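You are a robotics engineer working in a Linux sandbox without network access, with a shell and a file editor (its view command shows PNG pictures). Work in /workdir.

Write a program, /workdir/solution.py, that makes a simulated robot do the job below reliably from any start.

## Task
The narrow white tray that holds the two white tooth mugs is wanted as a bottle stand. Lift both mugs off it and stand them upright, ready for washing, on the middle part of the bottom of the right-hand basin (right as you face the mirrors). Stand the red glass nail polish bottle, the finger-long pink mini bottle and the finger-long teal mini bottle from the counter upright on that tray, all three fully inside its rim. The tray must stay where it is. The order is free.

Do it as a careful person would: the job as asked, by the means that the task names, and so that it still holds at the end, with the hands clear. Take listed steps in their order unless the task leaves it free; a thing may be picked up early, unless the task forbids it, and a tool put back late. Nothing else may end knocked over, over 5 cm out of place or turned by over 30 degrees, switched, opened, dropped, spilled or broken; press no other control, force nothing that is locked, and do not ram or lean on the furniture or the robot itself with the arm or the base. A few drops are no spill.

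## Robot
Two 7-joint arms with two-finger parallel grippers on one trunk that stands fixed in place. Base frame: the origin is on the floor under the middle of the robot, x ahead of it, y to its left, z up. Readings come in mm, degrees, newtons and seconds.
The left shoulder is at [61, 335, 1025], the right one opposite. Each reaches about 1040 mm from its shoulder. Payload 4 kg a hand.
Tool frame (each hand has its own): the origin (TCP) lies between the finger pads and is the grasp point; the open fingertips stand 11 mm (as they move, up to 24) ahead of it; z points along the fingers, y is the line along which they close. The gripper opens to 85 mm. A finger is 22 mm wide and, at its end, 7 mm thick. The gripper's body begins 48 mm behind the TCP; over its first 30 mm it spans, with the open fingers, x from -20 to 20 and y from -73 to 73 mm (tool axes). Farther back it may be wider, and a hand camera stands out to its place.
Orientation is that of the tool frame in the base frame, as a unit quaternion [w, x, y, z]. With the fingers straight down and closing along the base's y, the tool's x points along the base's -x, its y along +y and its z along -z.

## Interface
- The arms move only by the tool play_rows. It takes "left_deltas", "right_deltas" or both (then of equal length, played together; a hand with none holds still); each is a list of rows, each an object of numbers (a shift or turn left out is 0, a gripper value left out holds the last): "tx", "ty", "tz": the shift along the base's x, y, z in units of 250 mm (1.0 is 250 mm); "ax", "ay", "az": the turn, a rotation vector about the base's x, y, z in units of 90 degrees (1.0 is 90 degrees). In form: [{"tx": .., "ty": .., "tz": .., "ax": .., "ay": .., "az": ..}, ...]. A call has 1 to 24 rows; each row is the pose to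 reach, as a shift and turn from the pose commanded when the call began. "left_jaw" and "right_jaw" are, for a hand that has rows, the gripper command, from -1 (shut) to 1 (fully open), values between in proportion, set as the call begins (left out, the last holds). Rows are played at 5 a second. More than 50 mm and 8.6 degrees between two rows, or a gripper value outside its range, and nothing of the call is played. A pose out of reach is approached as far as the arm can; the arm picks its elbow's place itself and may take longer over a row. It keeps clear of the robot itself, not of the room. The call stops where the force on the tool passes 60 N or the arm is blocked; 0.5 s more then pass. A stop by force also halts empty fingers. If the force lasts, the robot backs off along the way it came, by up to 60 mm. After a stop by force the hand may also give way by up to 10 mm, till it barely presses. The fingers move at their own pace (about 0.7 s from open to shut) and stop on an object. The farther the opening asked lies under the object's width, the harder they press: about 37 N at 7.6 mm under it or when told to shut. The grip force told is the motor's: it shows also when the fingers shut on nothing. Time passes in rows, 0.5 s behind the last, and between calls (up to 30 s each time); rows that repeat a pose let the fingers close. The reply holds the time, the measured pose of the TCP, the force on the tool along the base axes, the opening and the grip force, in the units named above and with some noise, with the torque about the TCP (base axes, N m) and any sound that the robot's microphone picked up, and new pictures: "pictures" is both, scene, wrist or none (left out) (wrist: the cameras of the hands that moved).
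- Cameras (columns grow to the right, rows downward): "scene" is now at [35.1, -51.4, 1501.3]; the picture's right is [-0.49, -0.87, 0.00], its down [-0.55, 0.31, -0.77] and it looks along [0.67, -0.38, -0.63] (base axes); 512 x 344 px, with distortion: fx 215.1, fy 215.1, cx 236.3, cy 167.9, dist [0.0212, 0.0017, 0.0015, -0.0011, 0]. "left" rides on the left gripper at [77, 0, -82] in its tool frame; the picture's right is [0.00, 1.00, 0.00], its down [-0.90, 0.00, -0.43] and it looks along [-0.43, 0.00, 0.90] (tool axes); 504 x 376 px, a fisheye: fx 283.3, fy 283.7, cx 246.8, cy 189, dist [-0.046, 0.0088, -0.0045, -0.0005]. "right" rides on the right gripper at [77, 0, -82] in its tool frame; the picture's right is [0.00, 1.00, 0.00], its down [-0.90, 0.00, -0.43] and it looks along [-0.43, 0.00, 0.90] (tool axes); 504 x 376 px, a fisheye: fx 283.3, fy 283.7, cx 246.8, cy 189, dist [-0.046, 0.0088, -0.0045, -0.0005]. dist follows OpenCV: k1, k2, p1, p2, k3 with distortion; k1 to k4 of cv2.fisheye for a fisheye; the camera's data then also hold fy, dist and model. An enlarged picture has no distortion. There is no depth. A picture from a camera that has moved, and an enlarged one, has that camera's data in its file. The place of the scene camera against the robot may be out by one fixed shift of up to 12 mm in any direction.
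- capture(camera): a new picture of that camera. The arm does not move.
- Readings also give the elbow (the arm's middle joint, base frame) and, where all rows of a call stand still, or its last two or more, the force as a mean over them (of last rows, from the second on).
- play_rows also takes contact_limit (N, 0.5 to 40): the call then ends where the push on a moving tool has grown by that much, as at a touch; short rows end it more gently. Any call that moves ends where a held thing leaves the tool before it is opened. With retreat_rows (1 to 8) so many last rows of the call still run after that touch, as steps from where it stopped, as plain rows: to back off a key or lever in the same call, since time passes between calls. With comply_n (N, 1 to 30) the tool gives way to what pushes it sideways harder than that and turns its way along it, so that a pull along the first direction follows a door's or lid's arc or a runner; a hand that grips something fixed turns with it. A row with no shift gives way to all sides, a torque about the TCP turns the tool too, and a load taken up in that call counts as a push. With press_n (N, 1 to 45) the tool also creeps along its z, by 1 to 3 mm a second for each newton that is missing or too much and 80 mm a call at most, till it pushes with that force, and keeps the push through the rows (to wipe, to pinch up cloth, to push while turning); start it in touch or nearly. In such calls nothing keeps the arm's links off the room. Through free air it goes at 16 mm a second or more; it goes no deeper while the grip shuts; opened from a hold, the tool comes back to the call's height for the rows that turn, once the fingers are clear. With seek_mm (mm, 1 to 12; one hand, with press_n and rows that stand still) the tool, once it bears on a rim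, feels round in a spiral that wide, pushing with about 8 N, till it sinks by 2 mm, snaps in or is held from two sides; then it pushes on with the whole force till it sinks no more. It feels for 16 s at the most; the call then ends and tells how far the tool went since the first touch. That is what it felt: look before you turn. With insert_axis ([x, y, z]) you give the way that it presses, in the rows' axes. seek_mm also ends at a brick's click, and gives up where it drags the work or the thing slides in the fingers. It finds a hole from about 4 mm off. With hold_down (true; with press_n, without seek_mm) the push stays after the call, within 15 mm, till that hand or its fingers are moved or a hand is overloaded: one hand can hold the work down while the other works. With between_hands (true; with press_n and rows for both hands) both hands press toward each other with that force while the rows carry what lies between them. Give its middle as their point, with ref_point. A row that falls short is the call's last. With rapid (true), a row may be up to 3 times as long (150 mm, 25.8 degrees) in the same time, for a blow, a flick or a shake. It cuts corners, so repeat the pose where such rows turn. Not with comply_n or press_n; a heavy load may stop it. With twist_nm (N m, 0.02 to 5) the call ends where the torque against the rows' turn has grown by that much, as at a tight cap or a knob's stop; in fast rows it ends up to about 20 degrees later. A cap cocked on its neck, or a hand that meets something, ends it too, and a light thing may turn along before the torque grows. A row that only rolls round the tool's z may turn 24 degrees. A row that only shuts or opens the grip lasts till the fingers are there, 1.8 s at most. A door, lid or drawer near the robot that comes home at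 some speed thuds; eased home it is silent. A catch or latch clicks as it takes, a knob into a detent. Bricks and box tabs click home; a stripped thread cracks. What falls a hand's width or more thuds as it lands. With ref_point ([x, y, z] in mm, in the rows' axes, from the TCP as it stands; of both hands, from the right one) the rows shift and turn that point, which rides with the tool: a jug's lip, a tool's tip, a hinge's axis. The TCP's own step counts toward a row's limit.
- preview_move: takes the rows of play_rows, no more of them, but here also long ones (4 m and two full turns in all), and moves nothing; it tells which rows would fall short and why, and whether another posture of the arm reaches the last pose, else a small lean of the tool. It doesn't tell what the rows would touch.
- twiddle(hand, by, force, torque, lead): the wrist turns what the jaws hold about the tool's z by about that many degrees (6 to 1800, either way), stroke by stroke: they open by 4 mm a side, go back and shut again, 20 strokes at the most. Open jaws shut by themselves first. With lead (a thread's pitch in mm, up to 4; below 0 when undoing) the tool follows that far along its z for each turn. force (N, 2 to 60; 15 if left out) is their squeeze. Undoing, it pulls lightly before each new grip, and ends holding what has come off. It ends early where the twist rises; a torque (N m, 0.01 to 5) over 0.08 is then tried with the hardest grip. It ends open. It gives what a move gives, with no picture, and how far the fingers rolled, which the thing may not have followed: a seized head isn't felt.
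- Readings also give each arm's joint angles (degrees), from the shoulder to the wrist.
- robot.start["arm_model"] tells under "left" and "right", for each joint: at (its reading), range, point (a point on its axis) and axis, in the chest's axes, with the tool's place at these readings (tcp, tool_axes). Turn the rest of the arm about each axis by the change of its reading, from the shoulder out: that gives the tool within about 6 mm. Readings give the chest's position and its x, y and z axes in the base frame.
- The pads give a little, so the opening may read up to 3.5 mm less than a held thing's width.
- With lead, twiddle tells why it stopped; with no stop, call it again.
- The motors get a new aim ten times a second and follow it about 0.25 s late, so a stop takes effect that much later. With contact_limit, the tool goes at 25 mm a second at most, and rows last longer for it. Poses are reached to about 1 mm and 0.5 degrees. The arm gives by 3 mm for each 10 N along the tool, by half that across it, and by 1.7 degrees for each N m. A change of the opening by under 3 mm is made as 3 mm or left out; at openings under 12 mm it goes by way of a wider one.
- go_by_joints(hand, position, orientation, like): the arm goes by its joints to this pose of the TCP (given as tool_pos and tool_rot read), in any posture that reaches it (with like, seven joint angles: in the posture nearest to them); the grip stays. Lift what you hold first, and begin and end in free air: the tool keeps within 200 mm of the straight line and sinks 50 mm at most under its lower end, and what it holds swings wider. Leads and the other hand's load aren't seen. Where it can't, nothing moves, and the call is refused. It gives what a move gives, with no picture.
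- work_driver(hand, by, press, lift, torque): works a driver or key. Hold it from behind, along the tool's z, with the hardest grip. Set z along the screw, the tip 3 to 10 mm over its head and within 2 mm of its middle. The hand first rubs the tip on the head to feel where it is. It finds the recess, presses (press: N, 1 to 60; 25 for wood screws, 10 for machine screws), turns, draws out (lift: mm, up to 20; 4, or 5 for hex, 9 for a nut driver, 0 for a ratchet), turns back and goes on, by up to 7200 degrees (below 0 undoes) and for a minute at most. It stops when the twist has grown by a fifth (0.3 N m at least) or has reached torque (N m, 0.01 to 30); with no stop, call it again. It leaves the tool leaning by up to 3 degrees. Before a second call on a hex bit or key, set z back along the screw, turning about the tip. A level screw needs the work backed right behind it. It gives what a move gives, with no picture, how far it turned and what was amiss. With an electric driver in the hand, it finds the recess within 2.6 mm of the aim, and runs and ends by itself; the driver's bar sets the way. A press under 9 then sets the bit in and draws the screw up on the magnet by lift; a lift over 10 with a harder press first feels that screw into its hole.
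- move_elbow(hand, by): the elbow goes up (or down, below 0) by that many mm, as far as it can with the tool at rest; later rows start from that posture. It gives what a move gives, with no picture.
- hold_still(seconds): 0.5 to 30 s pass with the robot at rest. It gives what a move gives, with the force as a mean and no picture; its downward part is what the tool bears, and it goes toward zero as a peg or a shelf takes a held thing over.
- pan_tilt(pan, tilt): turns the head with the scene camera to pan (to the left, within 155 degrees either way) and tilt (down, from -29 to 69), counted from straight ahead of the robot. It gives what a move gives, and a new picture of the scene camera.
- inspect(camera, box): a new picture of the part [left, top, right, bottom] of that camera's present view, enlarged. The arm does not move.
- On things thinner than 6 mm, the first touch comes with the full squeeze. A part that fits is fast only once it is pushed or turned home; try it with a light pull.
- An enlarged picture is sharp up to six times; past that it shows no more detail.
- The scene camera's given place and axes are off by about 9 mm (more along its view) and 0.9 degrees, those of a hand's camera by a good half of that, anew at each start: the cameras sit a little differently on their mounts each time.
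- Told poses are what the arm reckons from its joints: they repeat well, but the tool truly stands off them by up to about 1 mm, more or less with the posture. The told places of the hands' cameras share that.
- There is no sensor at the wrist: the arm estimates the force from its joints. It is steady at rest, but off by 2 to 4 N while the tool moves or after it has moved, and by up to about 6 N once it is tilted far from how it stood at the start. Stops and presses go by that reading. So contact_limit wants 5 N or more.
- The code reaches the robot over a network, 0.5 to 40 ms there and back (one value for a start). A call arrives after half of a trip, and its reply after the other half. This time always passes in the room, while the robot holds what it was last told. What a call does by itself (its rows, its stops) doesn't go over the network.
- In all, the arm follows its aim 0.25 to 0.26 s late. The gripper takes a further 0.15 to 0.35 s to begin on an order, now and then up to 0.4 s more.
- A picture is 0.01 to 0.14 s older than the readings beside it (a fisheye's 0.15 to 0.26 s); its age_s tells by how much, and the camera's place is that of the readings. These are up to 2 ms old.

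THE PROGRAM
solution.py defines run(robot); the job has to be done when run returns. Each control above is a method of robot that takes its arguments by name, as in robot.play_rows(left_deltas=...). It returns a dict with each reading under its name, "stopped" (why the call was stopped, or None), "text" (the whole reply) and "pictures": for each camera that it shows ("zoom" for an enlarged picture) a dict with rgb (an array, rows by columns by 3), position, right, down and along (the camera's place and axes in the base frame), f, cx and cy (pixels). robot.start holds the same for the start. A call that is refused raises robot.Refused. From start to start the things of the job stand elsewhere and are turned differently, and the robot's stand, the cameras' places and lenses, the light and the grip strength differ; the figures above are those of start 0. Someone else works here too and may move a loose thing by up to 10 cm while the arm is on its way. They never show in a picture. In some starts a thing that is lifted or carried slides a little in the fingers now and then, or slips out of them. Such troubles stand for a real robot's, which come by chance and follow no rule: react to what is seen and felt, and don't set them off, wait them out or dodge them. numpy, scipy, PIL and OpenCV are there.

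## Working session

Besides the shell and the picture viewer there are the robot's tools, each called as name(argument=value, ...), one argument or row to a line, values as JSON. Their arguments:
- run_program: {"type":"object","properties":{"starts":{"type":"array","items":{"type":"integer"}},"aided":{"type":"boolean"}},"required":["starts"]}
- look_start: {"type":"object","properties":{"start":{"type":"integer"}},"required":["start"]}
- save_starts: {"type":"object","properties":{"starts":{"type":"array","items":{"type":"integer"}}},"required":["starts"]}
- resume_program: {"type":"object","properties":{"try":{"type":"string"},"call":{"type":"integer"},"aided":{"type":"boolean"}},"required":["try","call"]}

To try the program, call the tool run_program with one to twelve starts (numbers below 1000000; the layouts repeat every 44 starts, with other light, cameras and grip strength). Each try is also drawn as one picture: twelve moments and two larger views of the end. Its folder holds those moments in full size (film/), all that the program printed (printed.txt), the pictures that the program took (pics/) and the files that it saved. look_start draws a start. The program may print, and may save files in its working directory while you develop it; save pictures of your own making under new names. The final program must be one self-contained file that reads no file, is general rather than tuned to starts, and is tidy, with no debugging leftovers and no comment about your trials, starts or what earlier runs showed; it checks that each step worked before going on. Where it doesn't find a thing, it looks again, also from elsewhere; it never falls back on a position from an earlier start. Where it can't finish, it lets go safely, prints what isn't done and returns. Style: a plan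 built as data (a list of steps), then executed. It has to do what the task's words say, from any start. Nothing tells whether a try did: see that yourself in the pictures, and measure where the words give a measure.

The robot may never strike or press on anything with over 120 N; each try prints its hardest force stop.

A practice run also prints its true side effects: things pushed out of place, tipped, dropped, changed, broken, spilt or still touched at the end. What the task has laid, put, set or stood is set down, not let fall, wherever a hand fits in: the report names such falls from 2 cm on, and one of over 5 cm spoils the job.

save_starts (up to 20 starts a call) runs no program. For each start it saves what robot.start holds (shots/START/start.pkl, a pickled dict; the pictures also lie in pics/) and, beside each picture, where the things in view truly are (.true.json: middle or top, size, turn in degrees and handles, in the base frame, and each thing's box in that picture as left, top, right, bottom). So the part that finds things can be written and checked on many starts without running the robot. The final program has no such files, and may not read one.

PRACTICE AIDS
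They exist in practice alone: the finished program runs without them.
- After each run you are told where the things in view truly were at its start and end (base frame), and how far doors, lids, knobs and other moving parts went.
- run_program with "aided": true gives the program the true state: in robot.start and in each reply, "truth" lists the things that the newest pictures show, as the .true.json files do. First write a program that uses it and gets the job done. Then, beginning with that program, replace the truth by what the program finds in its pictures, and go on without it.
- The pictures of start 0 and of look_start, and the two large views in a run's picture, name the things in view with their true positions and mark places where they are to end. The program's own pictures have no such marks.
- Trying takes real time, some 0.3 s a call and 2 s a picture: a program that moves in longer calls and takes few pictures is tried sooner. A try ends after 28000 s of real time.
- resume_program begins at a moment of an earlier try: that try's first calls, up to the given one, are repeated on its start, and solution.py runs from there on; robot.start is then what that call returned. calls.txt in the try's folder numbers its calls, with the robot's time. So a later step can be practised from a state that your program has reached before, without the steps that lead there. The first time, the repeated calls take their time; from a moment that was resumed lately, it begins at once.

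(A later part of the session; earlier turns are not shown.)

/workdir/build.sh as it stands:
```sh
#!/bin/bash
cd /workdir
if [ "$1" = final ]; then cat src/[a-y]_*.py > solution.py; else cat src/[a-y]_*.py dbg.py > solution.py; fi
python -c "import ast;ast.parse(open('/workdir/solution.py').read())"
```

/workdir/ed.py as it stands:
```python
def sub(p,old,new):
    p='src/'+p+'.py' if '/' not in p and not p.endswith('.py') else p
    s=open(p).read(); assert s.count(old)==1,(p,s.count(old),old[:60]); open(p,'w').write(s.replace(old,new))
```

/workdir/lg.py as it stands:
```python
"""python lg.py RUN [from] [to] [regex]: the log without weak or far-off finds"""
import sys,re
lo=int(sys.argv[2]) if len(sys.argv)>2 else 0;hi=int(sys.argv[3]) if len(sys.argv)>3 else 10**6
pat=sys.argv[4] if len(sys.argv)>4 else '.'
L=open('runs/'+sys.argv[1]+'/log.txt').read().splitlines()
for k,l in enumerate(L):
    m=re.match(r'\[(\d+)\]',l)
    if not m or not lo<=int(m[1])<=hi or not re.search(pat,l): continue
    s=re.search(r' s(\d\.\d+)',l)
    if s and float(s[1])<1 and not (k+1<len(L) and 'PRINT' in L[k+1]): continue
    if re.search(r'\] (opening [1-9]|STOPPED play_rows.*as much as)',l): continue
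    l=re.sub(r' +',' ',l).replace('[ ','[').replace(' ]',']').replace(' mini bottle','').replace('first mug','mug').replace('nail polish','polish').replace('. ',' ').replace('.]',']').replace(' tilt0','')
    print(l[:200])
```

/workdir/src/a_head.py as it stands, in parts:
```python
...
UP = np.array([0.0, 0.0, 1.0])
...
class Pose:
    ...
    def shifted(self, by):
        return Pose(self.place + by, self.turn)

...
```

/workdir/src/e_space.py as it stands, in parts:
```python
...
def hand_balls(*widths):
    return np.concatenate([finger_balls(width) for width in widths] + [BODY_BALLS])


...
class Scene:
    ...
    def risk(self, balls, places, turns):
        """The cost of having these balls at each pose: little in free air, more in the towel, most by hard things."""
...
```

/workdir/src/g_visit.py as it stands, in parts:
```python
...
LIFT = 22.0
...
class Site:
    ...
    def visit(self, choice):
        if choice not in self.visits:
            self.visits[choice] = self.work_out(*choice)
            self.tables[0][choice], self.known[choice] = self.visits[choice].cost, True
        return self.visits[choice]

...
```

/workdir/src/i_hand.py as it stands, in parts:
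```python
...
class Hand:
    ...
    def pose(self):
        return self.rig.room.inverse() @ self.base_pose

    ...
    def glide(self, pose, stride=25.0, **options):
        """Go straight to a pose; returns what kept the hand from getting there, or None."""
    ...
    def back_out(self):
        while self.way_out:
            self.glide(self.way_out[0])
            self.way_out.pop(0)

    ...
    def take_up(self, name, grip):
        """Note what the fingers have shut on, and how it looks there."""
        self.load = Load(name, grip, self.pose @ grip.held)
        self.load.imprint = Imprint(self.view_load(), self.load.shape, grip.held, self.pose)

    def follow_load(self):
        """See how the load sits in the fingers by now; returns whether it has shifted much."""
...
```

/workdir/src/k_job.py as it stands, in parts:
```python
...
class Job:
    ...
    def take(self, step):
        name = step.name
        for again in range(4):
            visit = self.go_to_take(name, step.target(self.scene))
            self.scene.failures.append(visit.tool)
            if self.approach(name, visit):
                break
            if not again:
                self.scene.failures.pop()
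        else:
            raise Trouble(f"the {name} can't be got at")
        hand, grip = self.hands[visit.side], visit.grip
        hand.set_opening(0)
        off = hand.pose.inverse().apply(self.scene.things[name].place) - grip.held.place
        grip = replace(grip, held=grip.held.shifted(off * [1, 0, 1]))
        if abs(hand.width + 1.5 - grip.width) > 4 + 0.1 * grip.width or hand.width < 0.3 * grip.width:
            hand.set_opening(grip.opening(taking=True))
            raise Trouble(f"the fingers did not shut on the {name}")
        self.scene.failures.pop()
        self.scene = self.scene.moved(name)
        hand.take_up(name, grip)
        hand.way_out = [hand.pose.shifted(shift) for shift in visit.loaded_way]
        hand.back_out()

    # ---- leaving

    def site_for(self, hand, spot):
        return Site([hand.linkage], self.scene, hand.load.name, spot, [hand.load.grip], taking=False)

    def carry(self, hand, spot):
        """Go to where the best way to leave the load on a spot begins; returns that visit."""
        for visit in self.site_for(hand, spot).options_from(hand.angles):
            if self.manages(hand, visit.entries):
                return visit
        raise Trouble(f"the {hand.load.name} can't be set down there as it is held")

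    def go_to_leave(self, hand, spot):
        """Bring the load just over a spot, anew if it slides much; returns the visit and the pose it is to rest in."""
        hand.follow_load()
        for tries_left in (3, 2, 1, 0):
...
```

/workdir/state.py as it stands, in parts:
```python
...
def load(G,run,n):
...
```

```bash
cd /workdir && cp -r src src_old8 && python - <<'E'
from ed import sub
sub('k_job', '''        hand.take_up(name, grip)
        hand.way_out = [hand.pose.shifted(shift) for shift in visit.loaded_way]
        hand.back_out()
''', '''        hand.take_up(name, grip)
        self.lift_out(hand, visit.loaded_way)

    def lift_out(self, hand, way):
        """Lift the load and bring it into free air; if it has sunk in the fingers, go higher where there is room."""
        hand.way_out = [hand.pose.shifted(shift) for shift in way]
        hand.glide(hand.way_out[0])
        hand.follow_load()
        sunk = hand.load.origin.place[2] + LIFT - (hand.pose @ hand.load.grip.held).place[2]
        for more in np.arange(sunk, 6, -4):
            higher = hand.pose.shifted(more * UP)
            places = np.linspace(higher.place, hand.way_out[1].place, 8)
            if np.isfinite(self.scene.risk(hand_balls(hand.width), places, higher.turn)).all():
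                hand.way_out[0] = higher
                break
        else:
            hand.way_out.pop(0)
        hand.back_out()
''')
E
./build.sh && python -c "import solution" && cat src/c_view.py | head -120
```

```text
# ---------------------------------------------------------------- pictures

class View:
    """A picture with its camera's pose (axes: right, down, along) in some frame."""

    def __init__(self, picture, pose, faintest=0.004):
        self.picture, self.pose, self.faintest = picture, pose, faintest
        self.rgb = np.asarray(picture["rgb"], np.float32)
        self.focal = np.array([picture["f"], picture.get("fy", picture["f"])], np.float32)
        self.centre = np.array([picture["cx"], picture["cy"]], np.float32)
        self.size = np.array(self.rgb.shape[1::-1])
        self.free = np.full(self.rgb.shape[:2], 1e4, np.float32)      # how far each pixel sees before something known
        self.colours, self.spread_edges = {}, {}

    @staticmethod
    def told_pose(picture):
        left, _, right = np.linalg.svd(np.array([picture[k] for k in ("right", "down", "along")], float).T)
        return Pose(np.array(picture["position"], float), left @ right)

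    def blunted(self, faintest):
        """The same view, blind to edges that are fainter than this."""
        view = View(self.picture, self.pose, faintest)
        view.free = self.free
        return view

    def lens(self, local):
        """Pixels of points given in the camera's own axes."""
        x, y, z = local[..., 0], local[..., 1], local[..., 2]
        k = [float(c) for c in self.picture.get("dist", ())]
        if self.picture.get("model") == "fisheye":
            radius = np.hypot(x, y) + 1e-6
            angle = np.minimum(np.arctan2(radius, z), 1.3)
            square = angle * angle
            scale = angle * (1 + square * (k[0] + square * (k[1] + square * (k[2] + square * k[3])))) / radius
            a, b = x * scale, y * scale
        else:
            z = np.maximum(z, 1e-2)
            a, b = np.clip(x / z, -4, 4), np.clip(y / z, -4, 4)
            if k:
                square = np.minimum(a * a + b * b, 3.0)
                scale = 1 + square * (k[0] + square * (k[1] + square * k[4]))
                a, b = (a * scale + 2 * k[2] * a * b + k[3] * (square + 2 * a * a),
                        b * scale + k[2] * (square + 2 * b * b) + 2 * k[3] * a * b)
        return np.stack([a, b], -1) * self.focal + self.centre

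    def local(self, points):
        return (np.asarray(points, np.float32) - self.pose.place.astype(np.float32)) @ self.pose.turn.astype(np.float32)

    def project(self, points):
        return self.lens(self.local(points))

    def pixels_per_mm(self, point):
        return self.focal[0] / np.linalg.norm(point - self.pose.place)

    @staticmethod
    def sample(image, pixels, order=cv2.INTER_LINEAR):
        flat = pixels.reshape(-1, 2).astype(np.float32)
        count = len(flat)
        flat = np.concatenate([flat, np.zeros((-count % 1024, 2), np.float32)]).reshape(-1, 1024, 2)
        values = cv2.remap(image, flat, None, order)
        return values.reshape((-1,) + image.shape[2:])[:count].reshape(pixels.shape[:-1] + image.shape[2:])

    def hide(self, points, depth=None):
        """Note that the hull of these points covers what lies behind it."""
        local = self.local(points)
        local = local[local[:, 2] > 10]
        if len(local):
            cover = np.full_like(self.free, 1e4)
            hull = cv2.convexHull(np.round(self.lens(local)).astype(np.int32))
            cv2.fillConvexPoly(cover, hull, float(local[:, 2].mean() if depth is None else depth))
            self.free = np.minimum(self.free, cv2.erode(cover, np.ones((3, 3))))

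    def sees(self, pixels, local):
        return ramp(self.sample(self.free, pixels, order=cv2.INTER_NEAREST) - local[..., 2], -2, 2)

    def thin_edges(self):
        """The picture's edges as double-angle direction vectors; a clear edge has length 1."""
        smooth = cv2.GaussianBlur(np.sqrt(self.rgb + 4), (0, 0), 1.0)
        gx, gy = (cv2.Sobel(smooth, cv2.CV_32F, *order, scale=1 / 8) for order in ((1, 0), (0, 1)))
        xx, yy, xy = (gx * gx).mean(2), (gy * gy).mean(2), (gx * gy).mean(2)
        direction = np.dstack([xx - yy, 2 * xy])
        strength = np.sqrt(np.linalg.norm(direction, axis=2))
        angle = np.arctan2(direction[..., 1], direction[..., 0]) / 2
        step = np.dstack([np.cos(angle), np.sin(angle)])
        here = grid(np.arange(self.size[1]), np.arange(self.size[0]))[:, ::-1].reshape(step.shape)
        ridge = (strength >= self.sample(strength, here + step)) & (strength > self.sample(strength, here - step))
        noise = 3 * np.percentile(strength, 30) + self.faintest
        weight = ridge * strength ** 2 / (strength ** 2 + noise ** 2)
        return (unit(direction) * weight[..., None]).astype(np.float32)

    def edges(self, blur):
        """The same, spread over so many pixels."""
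        blur = round(max(float(blur), 0.8), 1)
        if blur not in self.spread_edges:
            self.spread_edges[blur] = cv2.GaussianBlur(self.thin_edges, (0, 0), blur) * (2.3 * blur)
        return self.spread_edges[blur]

    def match(self, points, tangents, shown, blur, local=False, foreshorten=False):
        """How well each outline (one per row of points) lies on the picture's edges, from 0 to about 1."""
        if not local:
            points, tangents = self.local(points), np.float32(tangents) @ np.float32(self.pose.turn)
        pixels = self.lens(points)
        along = self.lens(points + tangents) - pixels
        dx, dy = along[..., 0], along[..., 1]
        square = dx * dx + dy * dy + 1e-9
        found = self.sample(self.edges(blur), pixels)
        agree = (found[..., 0] * (dy * dy - dx * dx) - found[..., 1] * 2 * dx * dy) / square
        if foreshorten:
            shown = shown * np.minimum(1.3 * np.sqrt(square) * points[..., 2] / self.focal[0], 1)
        shown = np.broadcast_to(shown, agree.shape)
        seen = shown * self.sees(pixels, points)
        expected = 0.75 * seen.sum(-1) + 0.2 * shown.sum(-1) + 0.03 * agree.shape[-1]
        return (np.clip(agree, -0.3, 1.25) * seen).sum(-1) / expected


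def in_chunks(score, guesses, *args):
    return np.concatenate([score(guesses[i:i + 1500], *args) for i in range(0, len(guesses), 1500)])
```

run_program(
  starts=[74,132,133,143,145,149,150,154,169,171,174,175],
  aided=true,
)

```text
start 74: the program ran to its end; ended at 403 s after 221 calls; force stops 0; side effects: none; picture: runs/032_start74/film.png
truly, at the start (base frame, mm): tooth mug middle [881.0, 21.0, 967.0], turned -153.0 degrees; far basin top [662.0, -165.0, 827.0], turned 180.0 degrees; tooth mug middle [850.0, 80.0, 967.0], turned -153.0 degrees; nail polish middle [605.0, -611.0, 848.0], turned 88.0 degrees; mug tray middle [865.0, 52.0, 931.0], turned -153.0 degrees; mini body lotion bottle middle [739.0, -687.0, 859.0], turned 64.0 degrees; mug tray top [865.0, 52.0, 929.0], turned -153.0 degrees; mini shampoo bottle middle [707.0, -618.0, 859.0], turned 32.0 degrees
truly, at the end (base frame, mm): tooth mug middle [638.0, -210.0, 864.0], turned 124.0 degrees; far basin top [662.0, -165.0, 827.0], turned 180.0 degrees; tooth mug middle [693.0, -273.0, 864.0], turned -153.0 degrees; nail polish middle [876.0, 10.0, 964.0], turned 65.0 degrees; mug tray middle [865.0, 52.0, 931.0], turned -153.0 degrees; mini body lotion bottle middle [871.0, 56.0, 975.0], turned 77.0 degrees; mug tray top [865.0, 52.0, 929.0], turned -153.0 degrees; mini shampoo bottle middle [830.0, 88.0, 975.0], turned 88.0 degrees
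truly, parts that move: far tap lever turns from 0 (shut) to 25 (open) degrees: -0 at the start, -0 to -0 on the way, -0 at the end; far basin pop-up plug slides from -9 (shut) to 3 (open) mm: -9 at the start, -9 to -9 on the way, -9 at the end; mirror door turns from 0 (shut) to 100 (open) degrees: 0 at the start, 0 to 0 on the way, 0 at the end; hair dryer button slides from 0 (shut) to 2 (open) mm: -0 at the start, -0 to -0 on the way, -0 at the end; near tap lever turns from 0 (shut) to 25 (open) degrees: -0 at the start, -0 to -0 on the way, -0 at the end; near basin pop-up plug slides from -9 (shut) to 3 (open) mm: -9 at the start, -9 to -9 on the way, -9 at the end
[221] Everything is in place.
calls 221 real 470s

start 132: the program ran to its end; ended at 397 s after 222 calls; force stops 0; side effects: none; picture: runs/032_start132/film.png
truly, at the start (base frame, mm): tooth mug middle [835.0, -83.0, 967.0], turned 118.0 degrees; far basin top [662.0, -165.0, 827.0], turned 180.0 degrees; tooth mug middle [894.0, -51.0, 967.0], turned 118.0 degrees; mug tray middle [865.0, -66.0, 931.0], turned 118.0 degrees; mini body lotion bottle middle [679.0, -569.0, 859.0], turned 86.0 degrees; mini shampoo bottle middle [590.0, -561.0, 859.0], turned -130.0 degrees; near basin pop-up plug middle [700.0, 525.0, 843.0], slid to -9.0 (shut -9.0, open 3.0)
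truly, at the end (base frame, mm): tooth mug middle [690.0, -277.0, 864.0], turned 66.0 degrees; far basin top [662.0, -165.0, 827.0], turned 180.0 degrees; tooth mug middle [634.0, -213.0, 864.0], turned 58.0 degrees; nail polish middle [825.0, -78.0, 964.0], turned 130.0 degrees; mug tray middle [865.0, -66.0, 931.0], turned 118.0 degrees; mini body lotion bottle middle [912.0, -51.0, 975.0], turned 45.0 degrees; mug tray top [865.0, -66.0, 929.0], turned 118.0 degrees; mini shampoo bottle middle [864.0, -64.0, 975.0], turned -91.0 degrees
truly, parts that move: near basin pop-up plug slides from -9 (shut) to 3 (open) mm: -9 at the start, -9 to -9 on the way, -9 at the end; far tap lever turns from 0 (shut) to 25 (open) degrees: -0 at the start, -0 to -0 on the way, -0 at the end; far basin pop-up plug slides from -9 (shut) to 3 (open) mm: -9 at the start, -9 to -9 on the way, -9 at the end; mirror door turns from 0 (shut) to 100 (open) degrees: 0 at the start, 0 to 0 on the way, 0 at the end; hair dryer button slides from 0 (shut) to 2 (open) mm: -0 at the start, -0 to -0 on the way, -0 at the end; near tap lever turns from 0 (shut) to 25 (open) degrees: -0 at the start, -0 to -0 on the way, -0 at the end
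[222] Everything is in place.
calls 222 real 460s

start 133: the program ran to its end; ended at 398 s after 223 calls; force stops 0; side effects: none; picture: runs/032_start133/film.png
truly, at the start (base frame, mm): tooth mug middle [843.0, -16.0, 967.0], turned -98.0 degrees; far basin top [612.0, -115.0, 827.0], turned 180.0 degrees; tooth mug middle [776.0, -7.0, 967.0], turned -98.0 degrees; nail polish middle [725.0, -597.0, 848.0], turned -67.0 degrees; mug tray middle [808.0, -11.0, 931.0], turned -98.0 degrees; mini body lotion bottle middle [604.0, -642.0, 859.0], turned -154.0 degrees; mug tray top [808.0, -11.0, 929.0], turned -98.0 degrees; mini shampoo bottle middle [631.0, -513.0, 859.0], turned -2.0 degrees; near basin pop-up plug middle [650.0, 575.0, 843.0], slid to -9.0 (shut -9.0, open 3.0); squeegee middle [853.0, -322.0, 1016.0], turned -172.0 degrees
truly, at the end (base frame, mm): tooth mug middle [585.0, -163.0, 864.0], turned 174.0 degrees; far basin top [612.0, -115.0, 827.0], turned 180.0 degrees; tooth mug middle [638.0, -225.0, 864.0], turned -124.0 degrees; nail polish middle [771.0, 1.0, 964.0], turned 35.0 degrees; mug tray middle [808.0, -11.0, 931.0], turned -98.0 degrees; mini body lotion bottle middle [857.0, -29.0, 975.0], turned -80.0 degrees; mug tray top [808.0, -11.0, 929.0], turned -98.0 degrees; mini shampoo bottle middle [809.0, -13.0, 975.0], turned 13.0 degrees
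truly, parts that move: near basin pop-up plug slides from -9 (shut) to 3 (open) mm: -9 at the start, -9 to -9 on the way, -9 at the end; far tap lever turns from 0 (shut) to 25 (open) degrees: -0 at the start, -0 to -0 on the way, -0 at the end; far basin pop-up plug slides from -9 (shut) to 3 (open) mm: -9 at the start, -9 to -9 on the way, -9 at the end; mirror door turns from 0 (shut) to 100 (open) degrees: 0 at the start, 0 to 0 on the way, 0 at the end; hair dryer button slides from 0 (shut) to 2 (open) mm: -0 at the start, -0 to -0 on the way, -0 at the end; near tap lever turns from 0 (shut) to 25 (open) degrees: -0 at the start, -0 to -0 on the way, -0 at the end
[223] Everything is in place.
calls 223 real 428s

start 143: the program ran to its end; ended at 455 s after 264 calls; force stops 0; side effects: none; picture: runs/032_start143/film.png
truly, at the start (base frame, mm): tooth mug middle [777.0, 171.0, 967.0], turned 80.0 degrees; far basin top [612.0, 35.0, 827.0], turned -180.0 degrees; tooth mug middle [844.0, 160.0, 967.0], turned 80.0 degrees; nail polish middle [687.0, -280.0, 848.0], turned 6.0 degrees; mug tray middle [812.0, 165.0, 931.0], turned 80.0 degrees; mini body lotion bottle middle [675.0, -406.0, 859.0], turned -126.0 degrees; mini shampoo bottle middle [613.0, -411.0, 859.0], turned -122.0 degrees
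truly, at the end (base frame, mm): tooth mug middle [646.0, -75.0, 864.0], turned 53.0 degrees; far basin top [612.0, 35.0, 827.0], turned -180.0 degrees; tooth mug middle [589.0, -12.0, 864.0], turned -14.0 degrees; nail polish middle [772.0, 178.0, 964.0], turned -32.0 degrees; mug tray middle [812.0, 165.0, 931.0], turned 80.0 degrees; mini body lotion bottle middle [855.0, 147.0, 975.0], turned -46.0 degrees; mug tray top [812.0, 165.0, 929.0], turned 80.0 degrees; mini shampoo bottle middle [813.0, 165.0, 975.0], turned -91.0 degrees; hair dryer button middle [626.0, -634.0, 868.0], slid to -0.0 (shut 0.0, open 2.0)
truly, parts that move: hair dryer button slides from 0 (shut) to 2 (open) mm: -0 at the start, -0 to -0 on the way, -0 at the end; far tap lever turns from 0 (shut) to 25 (open) degrees: -0 at the start, -0 to -0 on the way, -0 at the end; far basin pop-up plug slides from -9 (shut) to 3 (open) mm: -9 at the start, -9 to -9 on the way, -9 at the end; mirror door turns from 0 (shut) to 100 (open) degrees: 0 at the start, 0 to 0 on the way, 0 at the end; near tap lever turns from 0 (shut) to 25 (open) degrees: -0 at the start, -0 to -0 on the way, -0 at the end; hand soap pump slides from 0 (shut) to 13 (open) mm: -0 at the start, -0 to -0 on the way, -0 at the end; near basin pop-up plug slides from -9 (shut) to 3 (open) mm: -9 at the start, -9 to -9 on the way, -9 at the end
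[264] Everything is in place.
calls 264 real 491s

start 145: the program ran to its end; ended at 434 s after 233 calls; force stops 0; side effects: none; picture: runs/032_start145/film.png
truly, at the start (base frame, mm): tooth mug middle [660.0, -537.0, 967.0], turned 135.0 degrees; far basin top [351.0, -514.0, 827.0], turned 135.0 degrees; tooth mug middle [707.0, -489.0, 967.0], turned 135.0 degrees; nail polish middle [185.0, -879.0, 848.0], turned 18.0 degrees; mug tray middle [684.0, -512.0, 931.0], turned 135.0 degrees; mini body lotion bottle middle [91.0, -835.0, 859.0], turned 16.0 degrees; mug tray top [684.0, -512.0, 929.0], turned 135.0 degrees; mini shampoo bottle middle [40.0, -865.0, 859.0], turned 20.0 degrees; far tap lever middle [482.0, -652.0, 1051.0], turned to -0.0 degrees (shut 0.0, open 25.0); far basin pop-up plug middle [378.0, -541.0, 843.0], slid to -9.0 (shut -9.0, open 3.0); cleaning rag middle [588.0, -263.0, 825.0], its own corners [[666.0, -310.0, 816.0], [551.0, -201.0, 816.0], [517.0, -238.0, 816.0], [633.0, -334.0, 816.0]], 53% lying open; hand towel middle [720.0, -496.0, 1220.0], its own corners [[770.0, -488.0, 982.0], [629.0, -553.0, 996.0], [807.0, -462.0, 1235.0], [674.0, -402.0, 1240.0]], 8% lying open; squeegee middle [376.0, -830.0, 1016.0], turned 143.0 degrees
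truly, at the end (base frame, mm): tooth mug middle [290.0, -604.0, 864.0], turned 164.0 degrees; far basin top [351.0, -514.0, 827.0], turned 135.0 degrees; tooth mug middle [293.0, -524.0, 864.0], turned 45.0 degrees; nail polish middle [668.0, -551.0, 964.0], turned 63.0 degrees; mug tray middle [685.0, -512.0, 931.0], turned 135.0 degrees; mini body lotion bottle middle [711.0, -473.0, 975.0], turned 131.0 degrees; mug tray top [685.0, -512.0, 929.0], turned 135.0 degrees; mini shampoo bottle middle [686.0, -514.0, 975.0], turned 129.0 degrees; squeegee middle [376.0, -830.0, 1016.0], turned 143.0 degrees; hair dryer button middle [-112.0, -997.0, 868.0], slid to -0.0 (shut 0.0, open 2.0)
truly, parts that move: far tap lever turns from 0 (shut) to 25 (open) degrees: -0 at the start, -0 to -0 on the way, -0 at the end; far basin pop-up plug slides from -9 (shut) to 3 (open) mm: -9 at the start, -9 to -9 on the way, -9 at the end; mirror door turns from 0 (shut) to 100 (open) degrees: 0 at the start, 0 to 0 on the way, 0 at the end; hair dryer button slides from 0 (shut) to 2 (open) mm: -0 at the start, -0 to -0 on the way, -0 at the end; near tap lever turns from 0 (shut) to 25 (open) degrees: -0 at the start, -0 to -0 on the way, -0 at the end; near basin pop-up plug slides from -9 (shut) to 3 (open) mm: -9 at the start, -9 to -9 on the way, -9 at the end
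[233] Everything is in place.
calls 233 real 570s

start 149: the program ran to its end; ended at 383 s after 216 calls; force stops 0; side effects: none; picture: runs/032_start149/film.png
truly, at the start (base frame, mm): tooth mug middle [759.0, -431.0, 967.0], turned -47.0 degrees; far basin top [457.0, -479.0, 827.0], turned 135.0 degrees; tooth mug middle [710.0, -477.0, 967.0], turned -47.0 degrees; mug tray middle [733.0, -455.0, 931.0], turned -47.0 degrees; mini body lotion bottle middle [149.0, -697.0, 859.0], turned 58.0 degrees; mug tray top [733.0, -455.0, 929.0], turned -47.0 degrees; mini shampoo bottle middle [154.0, -888.0, 859.0], turned -152.0 degrees; far tap lever middle [588.0, -616.0, 1051.0], turned to -0.0 degrees (shut 0.0, open 25.0); far basin pop-up plug middle [484.0, -506.0, 843.0], slid to -9.0 (shut -9.0, open 3.0); squeegee middle [482.0, -795.0, 1016.0], turned 143.0 degrees; hand towel middle [826.0, -460.0, 1220.0], its own corners [[876.0, -452.0, 982.0], [740.0, -516.0, 996.0], [913.0, -426.0, 1235.0], [781.0, -366.0, 1240.0]], 8% lying open
truly, at the end (base frame, mm): tooth mug middle [411.0, -498.0, 864.0], turned -131.0 degrees; far basin top [457.0, -479.0, 827.0], turned 135.0 degrees; tooth mug middle [405.0, -582.0, 864.0], turned -121.0 degrees; nail polish middle [738.0, -460.0, 964.0], turned -143.0 degrees; mug tray middle [733.0, -455.0, 931.0], turned -47.0 degrees; mini body lotion bottle middle [759.0, -415.0, 975.0], turned -136.0 degrees; mug tray top [733.0, -455.0, 929.0], turned -47.0 degrees; mini shampoo bottle middle [693.0, -478.0, 975.0], turned -126.0 degrees; hair dryer button middle [-5.0, -961.0, 868.0], slid to -0.0 (shut 0.0, open 2.0); hair dryer middle [-46.0, -1003.0, 850.0], turned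 125.0 degrees
truly, parts that move: far tap lever turns from 0 (shut) to 25 (open) degrees: -0 at the start, -0 to -0 on the way, -0 at the end; far basin pop-up plug slides from -9 (shut) to 3 (open) mm: -9 at the start, -9 to -9 on the way, -9 at the end; mirror door turns from 0 (shut) to 100 (open) degrees: 0 at the start, 0 to 0 on the way, 0 at the end; hair dryer button slides from 0 (shut) to 2 (open) mm: -0 at the start, -0 to -0 on the way, -0 at the end; near tap lever turns from 0 (shut) to 25 (open) degrees: -0 at the start, -0 to -0 on the way, -0 at the end
[216] Everything is in place.
calls 216 real 418s

start 150: the program ran to its end; ended at 453 s after 253 calls; force stops 0; side effects: none; picture: runs/032_start150/film.png
truly, at the start (base frame, mm): tooth mug middle [469.0, 713.0, 967.0], turned 89.0 degrees; far basin top [479.0, 458.0, 827.0], turned -135.0 degrees; tooth mug middle [536.0, 712.0, 967.0], turned 89.0 degrees; nail polish middle [897.0, 197.0, 848.0], turned 134.0 degrees; mug tray middle [504.0, 712.0, 931.0], turned 89.0 degrees; mini body lotion bottle middle [824.0, 84.0, 859.0], turned -2.0 degrees; mug tray top [504.0, 712.0, 929.0], turned 89.0 degrees; mini shampoo bottle middle [774.0, 314.0, 859.0], turned 165.0 degrees; far tap lever middle [616.0, 588.0, 1051.0], turned to -0.0 degrees (shut 0.0, open 25.0); far basin pop-up plug middle [505.0, 484.0, 843.0], slid to -9.0 (shut -9.0, open 3.0)
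truly, at the end (base frame, mm): tooth mug middle [577.0, 402.0, 864.0], turned 68.0 degrees; far basin top [479.0, 458.0, 827.0], turned -135.0 degrees; tooth mug middle [493.0, 406.0, 864.0], turned -11.0 degrees; nail polish middle [462.0, 711.0, 964.0], turned -144.0 degrees; mug tray middle [504.0, 712.0, 931.0], turned 89.0 degrees; mini body lotion bottle middle [551.0, 719.0, 975.0], turned 79.0 degrees; mug tray top [504.0, 712.0, 929.0], turned 89.0 degrees; mini shampoo bottle middle [502.0, 712.0, 975.0], turned 166.0 degrees; big flush button middle [212.0, -561.0, 1044.0], slid to -0.0 (shut 0.0, open 5.0); toilet roll middle [377.0, -504.0, 794.0], turned 0.0 degrees; cleaning rag middle [227.0, 694.0, 825.0], its own corners [[275.0, 772.0, 816.0], [165.0, 657.0, 816.0], [202.0, 623.0, 816.0], [299.0, 739.0, 816.0]], 53% lying open; small flush button middle [99.0, -561.0, 1044.0], slid to -0.0 (shut 0.0, open 5.0); near basin pop-up plug middle [17.0, 972.0, 843.0], slid to -9.0 (shut -9.0, open 3.0)
truly, parts that move: far tap lever turns from 0 (shut) to 25 (open) degrees: -0 at the start, -0 to -0 on the way, -0 at the end; far basin pop-up plug slides from -9 (shut) to 3 (open) mm: -9 at the start, -9 to -9 on the way, -9 at the end; mirror door turns from 0 (shut) to 100 (open) degrees: 0 at the start, 0 to 0 on the way, 0 at the end; big flush button slides from 0 (shut) to 5 (open) mm: -0 at the start, -0 to -0 on the way, -0 at the end; small flush button slides from 0 (shut) to 5 (open) mm: -0 at the start, -0 to -0 on the way, -0 at the end; hair dryer button slides from 0 (shut) to 2 (open) mm: -0 at the start, -0 to -0 on the way, -0 at the end; near tap lever turns from 0 (shut) to 25 (open) degrees: -0 at the start, -0 to -0 on the way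, -0 at the end; near basin pop-up plug slides from -9 (shut) to 3 (open) mm: -9 at the start, -9 to -9 on the way, -9 at the end
[253] Everything is in place.
calls 253 real 539s

start 154: the program ran to its end; ended at 594 s after 343 calls; force stops 0; side effects: none; picture: runs/032_start154/film.png
truly, at the start (base frame, mm): tooth mug middle [828.0, 21.0, 967.0], turned -151.0 degrees; far basin top [612.0, -165.0, 827.0], turned -180.0 degrees; tooth mug middle [795.0, 80.0, 967.0], turned -151.0 degrees; nail polish middle [690.0, -550.0, 848.0], turned -81.0 degrees; mug tray middle [811.0, 52.0, 931.0], turned -151.0 degrees; mini body lotion bottle middle [534.0, -532.0, 859.0], turned -132.0 degrees; mug tray top [811.0, 52.0, 929.0], turned -151.0 degrees; mini shampoo bottle middle [652.0, -679.0, 859.0], turned -108.0 degrees; cleaning rag middle [602.0, 180.0, 825.0], its own corners [[690.0, 202.0, 816.0], [532.0, 198.0, 816.0], [534.0, 147.0, 816.0], [684.0, 161.0, 816.0]], 53% lying open; far basin pop-up plug middle [650.0, -165.0, 843.0], slid to -9.0 (shut -9.0, open 3.0); far tap lever middle [801.0, -170.0, 1051.0], turned to -0.0 degrees (shut 0.0, open 25.0); hand towel middle [859.0, 109.0, 1220.0], its own corners [[889.0, 150.0, 982.0], [837.0, 9.0, 996.0], [897.0, 194.0, 1235.0], [761.0, 142.0, 1239.0]], 8% lying open
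truly, at the end (base frame, mm): tooth mug middle [590.0, -208.0, 864.0], turned 119.0 degrees; far basin top [612.0, -165.0, 827.0], turned -180.0 degrees; tooth mug middle [645.0, -272.0, 864.0], turned -145.0 degrees; nail polish middle [825.0, 11.0, 964.0], turned -70.0 degrees; mug tray middle [811.0, 52.0, 931.0], turned -151.0 degrees; mini body lotion bottle middle [819.0, 55.0, 975.0], turned -109.0 degrees; mug tray top [811.0, 52.0, 929.0], turned -151.0 degrees; mini shampoo bottle middle [779.0, 87.0, 975.0], turned -53.0 degrees
truly, parts that move: far basin pop-up plug slides from -9 (shut) to 3 (open) mm: -9 at the start, -9 to -9 on the way, -9 at the end; far tap lever turns from 0 (shut) to 25 (open) degrees: -0 at the start, -0 to -0 on the way, -0 at the end; mirror door turns from 0 (shut) to 100 (open) degrees: 0 at the start, 0 to 0 on the way, 0 at the end; hair dryer button slides from 0 (shut) to 2 (open) mm: -0 at the start, -0 to -0 on the way, -0 at the end; big flush button slides from 0 (shut) to 5 (open) mm: -0 at the start, -0 to -0 on the way, -0 at the end; near basin pop-up plug slides from -9 (shut) to 3 (open) mm: -9 at the start, -9 to -9 on the way, -9 at the end
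[189] the nail polish has slipped out of the fingers
[275] the fingers did not shut on the nail polish
[343] Everything is in place.
calls 343 real 683s

start 169: the program ran to its end; ended at 374 s after 219 calls; force stops 0; side effects: none; picture: runs/032_start169/film.png
truly, at the start (base frame, mm): tooth mug middle [845.0, -192.0, 967.0], turned -178.0 degrees; far basin top [612.0, -265.0, 827.0], turned 180.0 degrees; tooth mug middle [843.0, -125.0, 967.0], turned -178.0 degrees; nail polish middle [564.0, -744.0, 848.0], turned 64.0 degrees; mug tray middle [844.0, -157.0, 931.0], turned -178.0 degrees; mini body lotion bottle middle [629.0, -583.0, 859.0], turned 98.0 degrees; mug tray top [844.0, -157.0, 929.0], turned -178.0 degrees; mini shampoo bottle middle [628.0, -689.0, 859.0], turned 25.0 degrees; hand towel middle [860.0, 8.0, 1220.0], its own corners [[890.0, 49.0, 982.0], [840.0, -103.0, 998.0], [897.0, 94.0, 1235.0], [761.0, 41.0, 1239.0]], 8% lying open; cleaning rag middle [602.0, 80.0, 825.0], its own corners [[690.0, 101.0, 816.0], [532.0, 98.0, 816.0], [534.0, 47.0, 816.0], [684.0, 61.0, 816.0]], 53% lying open
truly, at the end (base frame, mm): tooth mug middle [643.0, -375.0, 864.0], turned 139.0 degrees; far basin top [612.0, -265.0, 827.0], turned 180.0 degrees; tooth mug middle [587.0, -311.0, 864.0], turned 72.0 degrees; nail polish middle [855.0, -201.0, 964.0], turned 66.0 degrees; mug tray middle [844.0, -157.0, 931.0], turned -178.0 degrees; mini body lotion bottle middle [854.0, -112.0, 975.0], turned 70.0 degrees; mug tray top [844.0, -157.0, 929.0], turned -178.0 degrees; mini shampoo bottle middle [836.0, -158.0, 975.0], turned 116.0 degrees
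truly, parts that move: far tap lever turns from 0 (shut) to 25 (open) degrees: -0 at the start, -0 to -0 on the way, -0 at the end; far basin pop-up plug slides from -9 (shut) to 3 (open) mm: -9 at the start, -9 to -9 on the way, -9 at the end; mirror door turns from 0 (shut) to 100 (open) degrees: 0 at the start, 0 to 0 on the way, 0 at the end; hair dryer button slides from 0 (shut) to 2 (open) mm: -0 at the start, -0 to -0 on the way, -0 at the end
[219] Everything is in place.
calls 219 real 430s

start 171: the program ran to its end; ended at 402 s after 221 calls; force stops 0; side effects: none; picture: runs/032_start171/film.png
truly, at the start (base frame, mm): tooth mug middle [807.0, 36.0, 967.0], turned -1.0 degrees; far basin top [612.0, -165.0, 827.0], turned 180.0 degrees; tooth mug middle [805.0, -31.0, 967.0], turned -1.0 degrees; nail polish middle [704.0, -697.0, 848.0], turned 16.0 degrees; mug tray middle [806.0, 1.0, 931.0], turned -1.0 degrees; mini body lotion bottle middle [584.0, -495.0, 859.0], turned 91.0 degrees; mug tray top [806.0, 1.0, 929.0], turned -1.0 degrees; mini shampoo bottle middle [700.0, -543.0, 859.0], turned -168.0 degrees; cleaning rag middle [602.0, 180.0, 825.0], its own corners [[690.0, 201.0, 816.0], [532.0, 198.0, 816.0], [534.0, 147.0, 816.0], [684.0, 161.0, 816.0]], 53% lying open; far basin pop-up plug middle [650.0, -165.0, 843.0], slid to -9.0 (shut -9.0, open 3.0); far tap lever middle [801.0, -170.0, 1051.0], turned to -0.0 degrees (shut 0.0, open 25.0)
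truly, at the end (base frame, mm): tooth mug middle [588.0, -208.0, 864.0], turned -72.0 degrees; far basin top [612.0, -165.0, 827.0], turned 180.0 degrees; tooth mug middle [641.0, -273.0, 864.0], turned -70.0 degrees; nail polish middle [813.0, 42.0, 964.0], turned 108.0 degrees; mug tray middle [806.0, 1.0, 931.0], turned -1.0 degrees; mini body lotion bottle middle [818.0, -44.0, 975.0], turned 21.0 degrees; mug tray top [806.0, 1.0, 929.0], turned -1.0 degrees; mini shampoo bottle middle [794.0, 0.0, 975.0], turned -159.0 degrees
truly, parts that move: far basin pop-up plug slides from -9 (shut) to 3 (open) mm: -9 at the start, -9 to -9 on the way, -9 at the end; far tap lever turns from 0 (shut) to 25 (open) degrees: -0 at the start, -0 to -0 on the way, -0 at the end; hair dryer button slides from 0 (shut) to 2 (open) mm: -0 at the start, -0 to -0 on the way, -0 at the end; near tap lever turns from 0 (shut) to 25 (open) degrees: -0 at the start, -0 to -0 on the way, -0 at the end; near basin pop-up plug slides from -9 (shut) to 3 (open) mm: -9 at the start, -9 to -9 on the way, -9 at the end; mirror door turns from 0 (shut) to 100 (open) degrees: 0 at the start, 0 to 0 on the way, 0 at the end
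[221] Everything is in place.
calls 221 real 497s

start 174: the program ran to its end; ended at 454 s after 247 calls; force stops 0; side effects: none; picture: runs/032_start174/film.png
truly, at the start (base frame, mm): tooth mug middle [836.0, -25.0, 967.0], turned -147.0 degrees; far basin top [612.0, -165.0, 827.0], turned 180.0 degrees; tooth mug middle [799.0, 31.0, 967.0], turned -147.0 degrees; nail polish middle [584.0, -503.0, 848.0], turned -161.0 degrees; mug tray middle [817.0, 5.0, 931.0], turned -147.0 degrees; mini body lotion bottle middle [612.0, -692.0, 859.0], turned 85.0 degrees; mug tray top [817.0, 5.0, 929.0], turned -147.0 degrees; mini shampoo bottle middle [559.0, -666.0, 859.0], turned 56.0 degrees; near basin pop-up plug middle [650.0, 525.0, 843.0], slid to -9.0 (shut -9.0, open 3.0); near tap lever middle [801.0, 521.0, 1051.0], turned to -0.0 degrees (shut 0.0, open 25.0)
truly, at the end (base frame, mm): tooth mug middle [646.0, -274.0, 864.0], turned 133.0 degrees; far basin top [612.0, -165.0, 827.0], turned 180.0 degrees; tooth mug middle [591.0, -210.0, 864.0], turned 143.0 degrees; nail polish middle [797.0, 43.0, 964.0], turned 153.0 degrees; mug tray middle [817.0, 5.0, 931.0], turned -147.0 degrees; mini body lotion bottle middle [847.0, -29.0, 975.0], turned -141.0 degrees; mug tray top [817.0, 5.0, 929.0], turned -147.0 degrees; mini shampoo bottle middle [805.0, -1.0, 975.0], turned -171.0 degrees
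truly, parts that move: near basin pop-up plug slides from -9 (shut) to 3 (open) mm: -9 at the start, -9 to -9 on the way, -9 at the end; near tap lever turns from 0 (shut) to 25 (open) degrees: -0 at the start, -0 to -0 on the way, -0 at the end; far tap lever turns from 0 (shut) to 25 (open) degrees: -0 at the start, -0 to -0 on the way, -0 at the end; far basin pop-up plug slides from -9 (shut) to 3 (open) mm: -9 at the start, -9 to -9 on the way, -9 at the end; mirror door turns from 0 (shut) to 100 (open) degrees: 0 at the start, 0 to 0 on the way, 0 at the end; hair dryer button slides from 0 (shut) to 2 (open) mm: -0 at the start, -0 to -0 on the way, -0 at the end; hand soap pump slides from 0 (shut) to 13 (open) mm: -0 at the start, -0 to -0 on the way, -0 at the end
[101] the right arm was stopped on its way: stopped (right hand): the held thing left the tool; the commanded pose is now the measured one
[247] Everything is in place.
calls 247 real 552s

start 175: the program ran to its end; ended at 458 s after 265 calls; force stops 0; side effects: none; picture: runs/032_start175/film.png
truly, at the start (base frame, mm): tooth mug middle [843.0, 84.0, 967.0], turned -82.0 degrees; far basin top [612.0, -115.0, 827.0], turned 180.0 degrees; tooth mug middle [776.0, 75.0, 967.0], turned -82.0 degrees; nail polish middle [535.0, -489.0, 848.0], turned 16.0 degrees; mug tray middle [808.0, 80.0, 931.0], turned -82.0 degrees; mini body lotion bottle middle [595.0, -445.0, 859.0], turned -22.0 degrees; mug tray top [808.0, 80.0, 929.0], turned -82.0 degrees; mini shampoo bottle middle [714.0, -623.0, 859.0], turned -13.0 degrees; near basin pop-up plug middle [650.0, 575.0, 843.0], slid to -9.0 (shut -9.0, open 3.0); near tap lever middle [801.0, 571.0, 1051.0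], turned to -0.0 degrees (shut 0.0, open 25.0); hand soap pump middle [818.0, 739.0, 1081.0], slid to -0.0 (shut 0.0, open 13.0); hand soap dispenser middle [822.0, 747.0, 992.0], turned -30.0 degrees; soap tray middle [822.0, 772.0, 931.0], turned 180.0 degrees
truly, at the end (base frame, mm): tooth mug middle [581.0, -158.0, 864.0], turned -12.0 degrees; far basin top [612.0, -115.0, 827.0], turned 180.0 degrees; tooth mug middle [640.0, -222.0, 864.0], turned -143.0 degrees; nail polish middle [814.0, 75.0, 964.0], turned 33.0 degrees; mug tray middle [808.0, 80.0, 931.0], turned -82.0 degrees; mini body lotion bottle middle [854.0, 95.0, 975.0], turned -55.0 degrees; mini shampoo bottle middle [763.0, 83.0, 975.0], turned 74.0 degrees
truly, parts that move: near basin pop-up plug slides from -9 (shut) to 3 (open) mm: -9 at the start, -9 to -9 on the way, -9 at the end; near tap lever turns from 0 (shut) to 25 (open) degrees: -0 at the start, -0 to -0 on the way, -0 at the end; hand soap pump slides from 0 (shut) to 13 (open) mm: -0 at the start, -0 to -0 on the way, -0 at the end; far tap lever turns from 0 (shut) to 25 (open) degrees: -0 at the start, -0 to -0 on the way, -0 at the end; far basin pop-up plug slides from -9 (shut) to 3 (open) mm: -9 at the start, -9 to -9 on the way, -9 at the end; mirror door turns from 0 (shut) to 100 (open) degrees: 0 at the start, 0 to 0 on the way, 0 at the end; hair dryer button slides from 0 (shut) to 2 (open) mm: -0 at the start, -0 to -0 on the way, -0 at the end
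[265] Everything is in place.
calls 265 real 533s
```

```bash
cd /workdir; python summ.py 032 | cut -c1-220; python lg.py 032_start74 55 85 | cut -c1-230; echo; python lg.py 032_start174 85 125 | cut -c1-250
```

```text
032_start74 margins [8, 14, 5] mugs [[-24, -45], [31, -108]] [] slides [('156', '5.9 0.2 2.4'), ('161', ' 5.8 -0.2  1.4')]
032_start132 margins [9, 8, 19] mugs [[28, -112], [-28, -48]] [] slides []
032_start133 margins [11, 6, 19] mugs [[-27, -48], [26, -110]] [] slides [('112', '-12.1  -0.    7.5'), ('115', '-12.8  -0.2   8.1'), ('119', '-12.8   0.2   8. ')]
032_start143 margins [12, 11, 21] mugs [[34, -110], [-23, -47]] [] slides []
032_start145 margins [2, 11, 19] mugs [[21, -107], [-34, -48]] [] slides [('41', '-6.2  0.2  5.9'), ('45', '-4.6  0.2  7.9'), ('49', '-3.6  0.3  7.8')]
032_start149 margins [10, 9, 11] mugs [[-19, -46], [36, -110]] [] slides []
032_start150 margins [12, 10, 21] mugs [[30, -109], [-27, -47]] [] slides []
032_start154 margins [10, 13, 10] mugs [[-22, -43], [33, -107]] ['195:nail polish moved 75'] slides [('158', ' 4.2 -1.6 -3.1'), ('163', ' 4.5 -1.7 -3.3')]
032_start169 margins [8, 9, 13] mugs [[31, -110], [-25, -46]] [] slides [('109', '1.2 0.2 5. '), ('112', ' 1.3 -0.3  5.3'), ('116', '1.8 0.1 4.6')]
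032_start171 margins [11, 8, 9] mugs [[-24, -43], [29, -108]] [] slides [('36', '-4.6 -0.7  3.8'), ('40', '-4.8 -0.7  3.6'), ('44', '-4.6 -0.6  3.5')]
032_start174 margins [11, 12, 8] mugs [[34, -109], [-21, -45]] [] slides []
032_start175 margins [12, 9, 12] mugs [[-31, -43], [28, -107]] [] slides []
[55] TAKE second mug left sur0 t46o h-20 c8.9 at[218.7 186.8 981] empty[-44, 16, 45, -134, 16, 65] loaded[0, 0, 22, -122, -26, 72]
[58] stand mug [215.1 185.5 929] e0.69 c0.93 s1.91 ERR [-0.9 -1.1 -0.5]
[61] stand mug [215.5 186.4 929] e0.54 c0.60 s1.51 ERR [-0.5 -0.1 -0.5]
[61] in sight 0.00 score 1.51 blended ERR [-0.5 -0.2 -0.5]
[63] opening 0.00 -> 58.30 F [0.1 -0.9 0] [216.1 186.2 980.8]
[65] imprint 377 TRUE shift [0.7 -0.2 -0] tilt 0
[68] held second mug n377 shift [0 0 0] swivel 0.0 q0 0 w58.3 TRUE shift [0.6 -0.2 0.2] tilt 0 (est 0.2)
[71] held second mug n377 shift [0.6 0 0.4] swivel 0.6 q0 0 w58.1 TRUE shift [0.6 0.2 0.5] tilt 1 (est 0.7)
[75] held second mug n377 shift [0.6 0 0.4] swivel 0.6 q0 0 w58.1 TRUE shift [0.3 -0.1 1.4] tilt 1 (est 0.2)
[76] stand mug [27.9 -107.3 827] e0.65 c0.93 s1.81 ERR [-0.4 0.4 0.5]
[80] held second mug n377 shift [0.6 0 0.4] swivel 0.6 q0 0 w58.1 TRUE shift [0.9 -0.3 0.8] tilt 1 (est 0.3)
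[80] LEAVE second mug [-26 -45 827] left sur0 t45o h-100 c9.2 at[-26 -45.1 878.6] empty[8, 46, 46, 16, 91, 91] loaded[0, 0, 60, 11, 63, 123]
[83] glide stopped in row 12 (left h [0.6 -0.4 7] F [0.8 -1 -0.4] [24 70 -14 35 -34 64 85]

[87] glide stopped in row 12 (left h [0.2 0.5 7.3] F [1.2 0.4 1] [26 69 -11 38 -37 70 -87]
[92] stand mug [-25.9 -45.4 827] e0.65 c0.93 s1.79 ERR [-1.3 -3 0.5]
[97] tray [200.7 173.1 929] -56.76 0.75 ERR [-0.8 0.7 0] yaw 0.3
[99] route right 4.9s [[-228.0, -990.0, 1222.0], [-73.0, -468.0, 975.0]]
[101] STOPPED go_by_joints stopped (right hand): the held thing left the tool; the commanded pose is now the measured one
[101] PRINT the right arm was stopped on its way: stopped (right hand): the held thing left the tool; the commanded pose is now the measured one
[107] stand mug [30.1 -108.9 827] e0.70 c0.90 s1.93 ERR [-0.2 -2.4 0.5]
[107] stand mug [-23.9 -44 827] e0.79 c0.93 s2.20 ERR [0.7 -1.6 0.5]
[113] stand polish [-33.1 -336 813] e0.56 c0.80 s1.55 ERR [-1.2 -0.6 0]
[113] stand pink [-6 -524.2 813] e0.65 c0.81 s1.71 ERR [-2 0.3 0]
[113] stand teal [-58.8 -498.4 813] e0.62 c0.55 s1.45 ERR [-1.8 -0 0]
[113] SURVEY 20s {'first ': [30.0, -109.0, 827.0, 0], 'second': [-25.0, -44.0, 827.0, 0], 'nail p': [-33.0, -336.0, 813.0, 0], 'pink m': [-6.0, -525.0, 813.0, 0], 'teal m': [-58.0, -498.0, 813.0, 0]}
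[113] PLAN 10s [('pink m', 46.0, 10.0), ('nail p', -43.0, 7.0), ('teal m', 0.0, -10.0)]
[117] tray [201.3 171.1 929] -56.56 0.65 ERR [-0.3 -1.2 0] yaw 0.5
[117] route right 0.5s [[-20.0, -450.0, 1050.0], [-20.0, 0.0, 1050.0], [134.0, 114.0, 1136.0]]
[117] route right 0.3s [[-20.0, 150.0, 1050.0], [-20.0, -150.0, 1050.0], [-76.0, -491.0, 990.0]]
[120] TAKE pink right sur9 t44u h-120 c7.4 at[2.8 -510.1 908.4] empty[11, 19, 61, -79, 19, 81] loaded[0, 0, 60, 0, 0, 130]
[122] stand teal [-58.6 -502.1 813] e0.60 c0.87 s1.67 ERR [-1.6 -3.6 0]
[124] stand pink [-5.1 -528.6 813] e0.52 c0.82 s1.50 ERR [-1.1 -4.1 0]
```

```bash
cd /workdir && python lg.py 032_start154 175 343 'PRINT|TAKE|LEAVE|SURVEY|PLAN|opening|STOP|SOUND|held|REFUSED' | cut -c1-250
```

```text
[177] TAKE polish right sur9 t44o h60 c5.1 at[64.2 -402.4 886.7] empty[-23, -39, 47, -45, -78, 94] loaded[0, 0, 60, 0, 0, 130]
[185] opening 0.00 -> 13.60 F [1.4 -0.4 -2.8] [65.2 -402.1 886.4]
[188] STOPPED play_rows stopped in row 3 (right hand): the held thing left the tool; the commanded pose is now the measured one
[189] PRINT the polish has slipped out of the fingers
[225] SURVEY 51s {'first ': [29.0, -108.0, 827.0, 0], 'second': [-26.0, -45.0, 827.0, 0], 'pink m': [206.0, 216.0, 929.0, 0], 'teal m': [167.0, 248.0, 929.0, 0], 'nail p': [112.0, -394.0, 827.0, 90]}
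[225] PLAN 6s [('nail p', 17.0, 60.0), ('nail p', 43.0, -7.0)]
[230] TAKE polish right sur2 t20o h-41 c9.1 at[133.9 -413.5 842] empty[-17, 15, 61, -33, 29, 122] loaded[0, 0, 60, -23, 20, 145]
[238] opening 0.00 -> 27.60 F [-0.4 0 0.1] [135.1 -411.9 842.3]
[243] held polish n348 shift [0 0 0] swivel 0.0 q0 0 w27.6 TRUE shift [1 1.4 -0.3] tilt 88 (est 90.0)
[246] held polish n348 shift [1.1 0 0.4] swivel 0.4 q0 0 w27.6 TRUE shift [3.1 1.8 -0] tilt 86 (est 89.6)
[250] held polish n348 shift [1.1 0 0.4] swivel 0.4 q0 0 w27.6 TRUE shift [1.9 -0.3 -0.2] tilt 87 (est 90.0)
[255] held polish n348 shift [1.1 0 0.4] swivel 0.4 q0 0 w27.6 TRUE shift [1 -0.6 -1] tilt 87 (est 90.0)
[255] LEAVE polish [17.5 59.7 841] right sur2 t20o h120 c9.7 at[3.4 84.2 856.3] empty[5, -9, 64, 5, -9, 144] loaded[0, 0, 60, 0, 0, 130]
[265] TAKE polish right sur12 t40o h-61 c15.1 at[-9.3 106 856] empty[-10, 18, 62, -20, 35, 124] loaded[0, 0, 60, 0, 0, 130]
[274] opening 0.00 -> 25.60 F [0.3 -0.9 3.5] [-9.4 104.6 855.7]
[275] PRINT the fingers did not shut on the polish
[288] SURVEY 14s {'first ': [28.0, -109.0, 827.0, 0], 'second': [-27.0, -45.0, 827.0, 0], 'nail p': [16.0, 60.0, 841.0, 90], 'pink m': [203.0, 215.0, 929.0, 0], 'teal m': [164.0, 247.0, 929.0, 0]}
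[288] PLAN 3s [('nail p', 43.0, -7.0)]
[295] TAKE polish left sur12 t15u h-61 c15.4 at[-9.4 106.4 856] empty[-8, 15, 63, -16, 29, 126] loaded[0, 0, 60, -11, 20, 147]
[304] opening 0.00 -> 15.60 F [-0.9 0 0.4] [-8 106.5 856.4]
[309] held polish n314 shift [0 0 0] swivel 0.0 q0 0 w15.6 TRUE shift [-0.8 -1.2 1.4] tilt 88 (est 89.5)
[312] held polish n314 shift [0 0 0] swivel 0.0 q0 0 w15.6 TRUE shift [-0.2 -1.1 1.6] tilt 88 (est 89.5)
[313] REFUSED go_by_joints it found no way there; nothing moved
[317] held polish n314 shift [0 0 0] swivel 0.0 q0 0 w15.6 TRUE shift [-0.8 0.3 1.6] tilt 1 (est 0.3)
[322] held polish n314 shift [0 0 0] swivel 0.0 q0 0 w15.6 TRUE shift [-0.7 0.4 0.9] tilt 2 (est 0.4)
[322] LEAVE polish [210.6 172.4 929] left sur12 t75o h19 c13.4 at[196.5 167.5 981.5] empty[-59, -20, 17, -119, -41, 34] loaded[0, 0, 95, -90, 0, 105]
[341] SURVEY 10s {'first ': [29.0, -111.0, 827.0, 0], 'second': [-26.0, -47.0, 827.0, 0], 'nail p': [211.0, 173.0, 929.0, 0], 'pink m': [207.0, 217.0, 929.0, 0], 'teal m': [167.0, 249.0, 929.0, 0]}
[341] PLAN 0s []
[343] PRINT Everything is in place.
```

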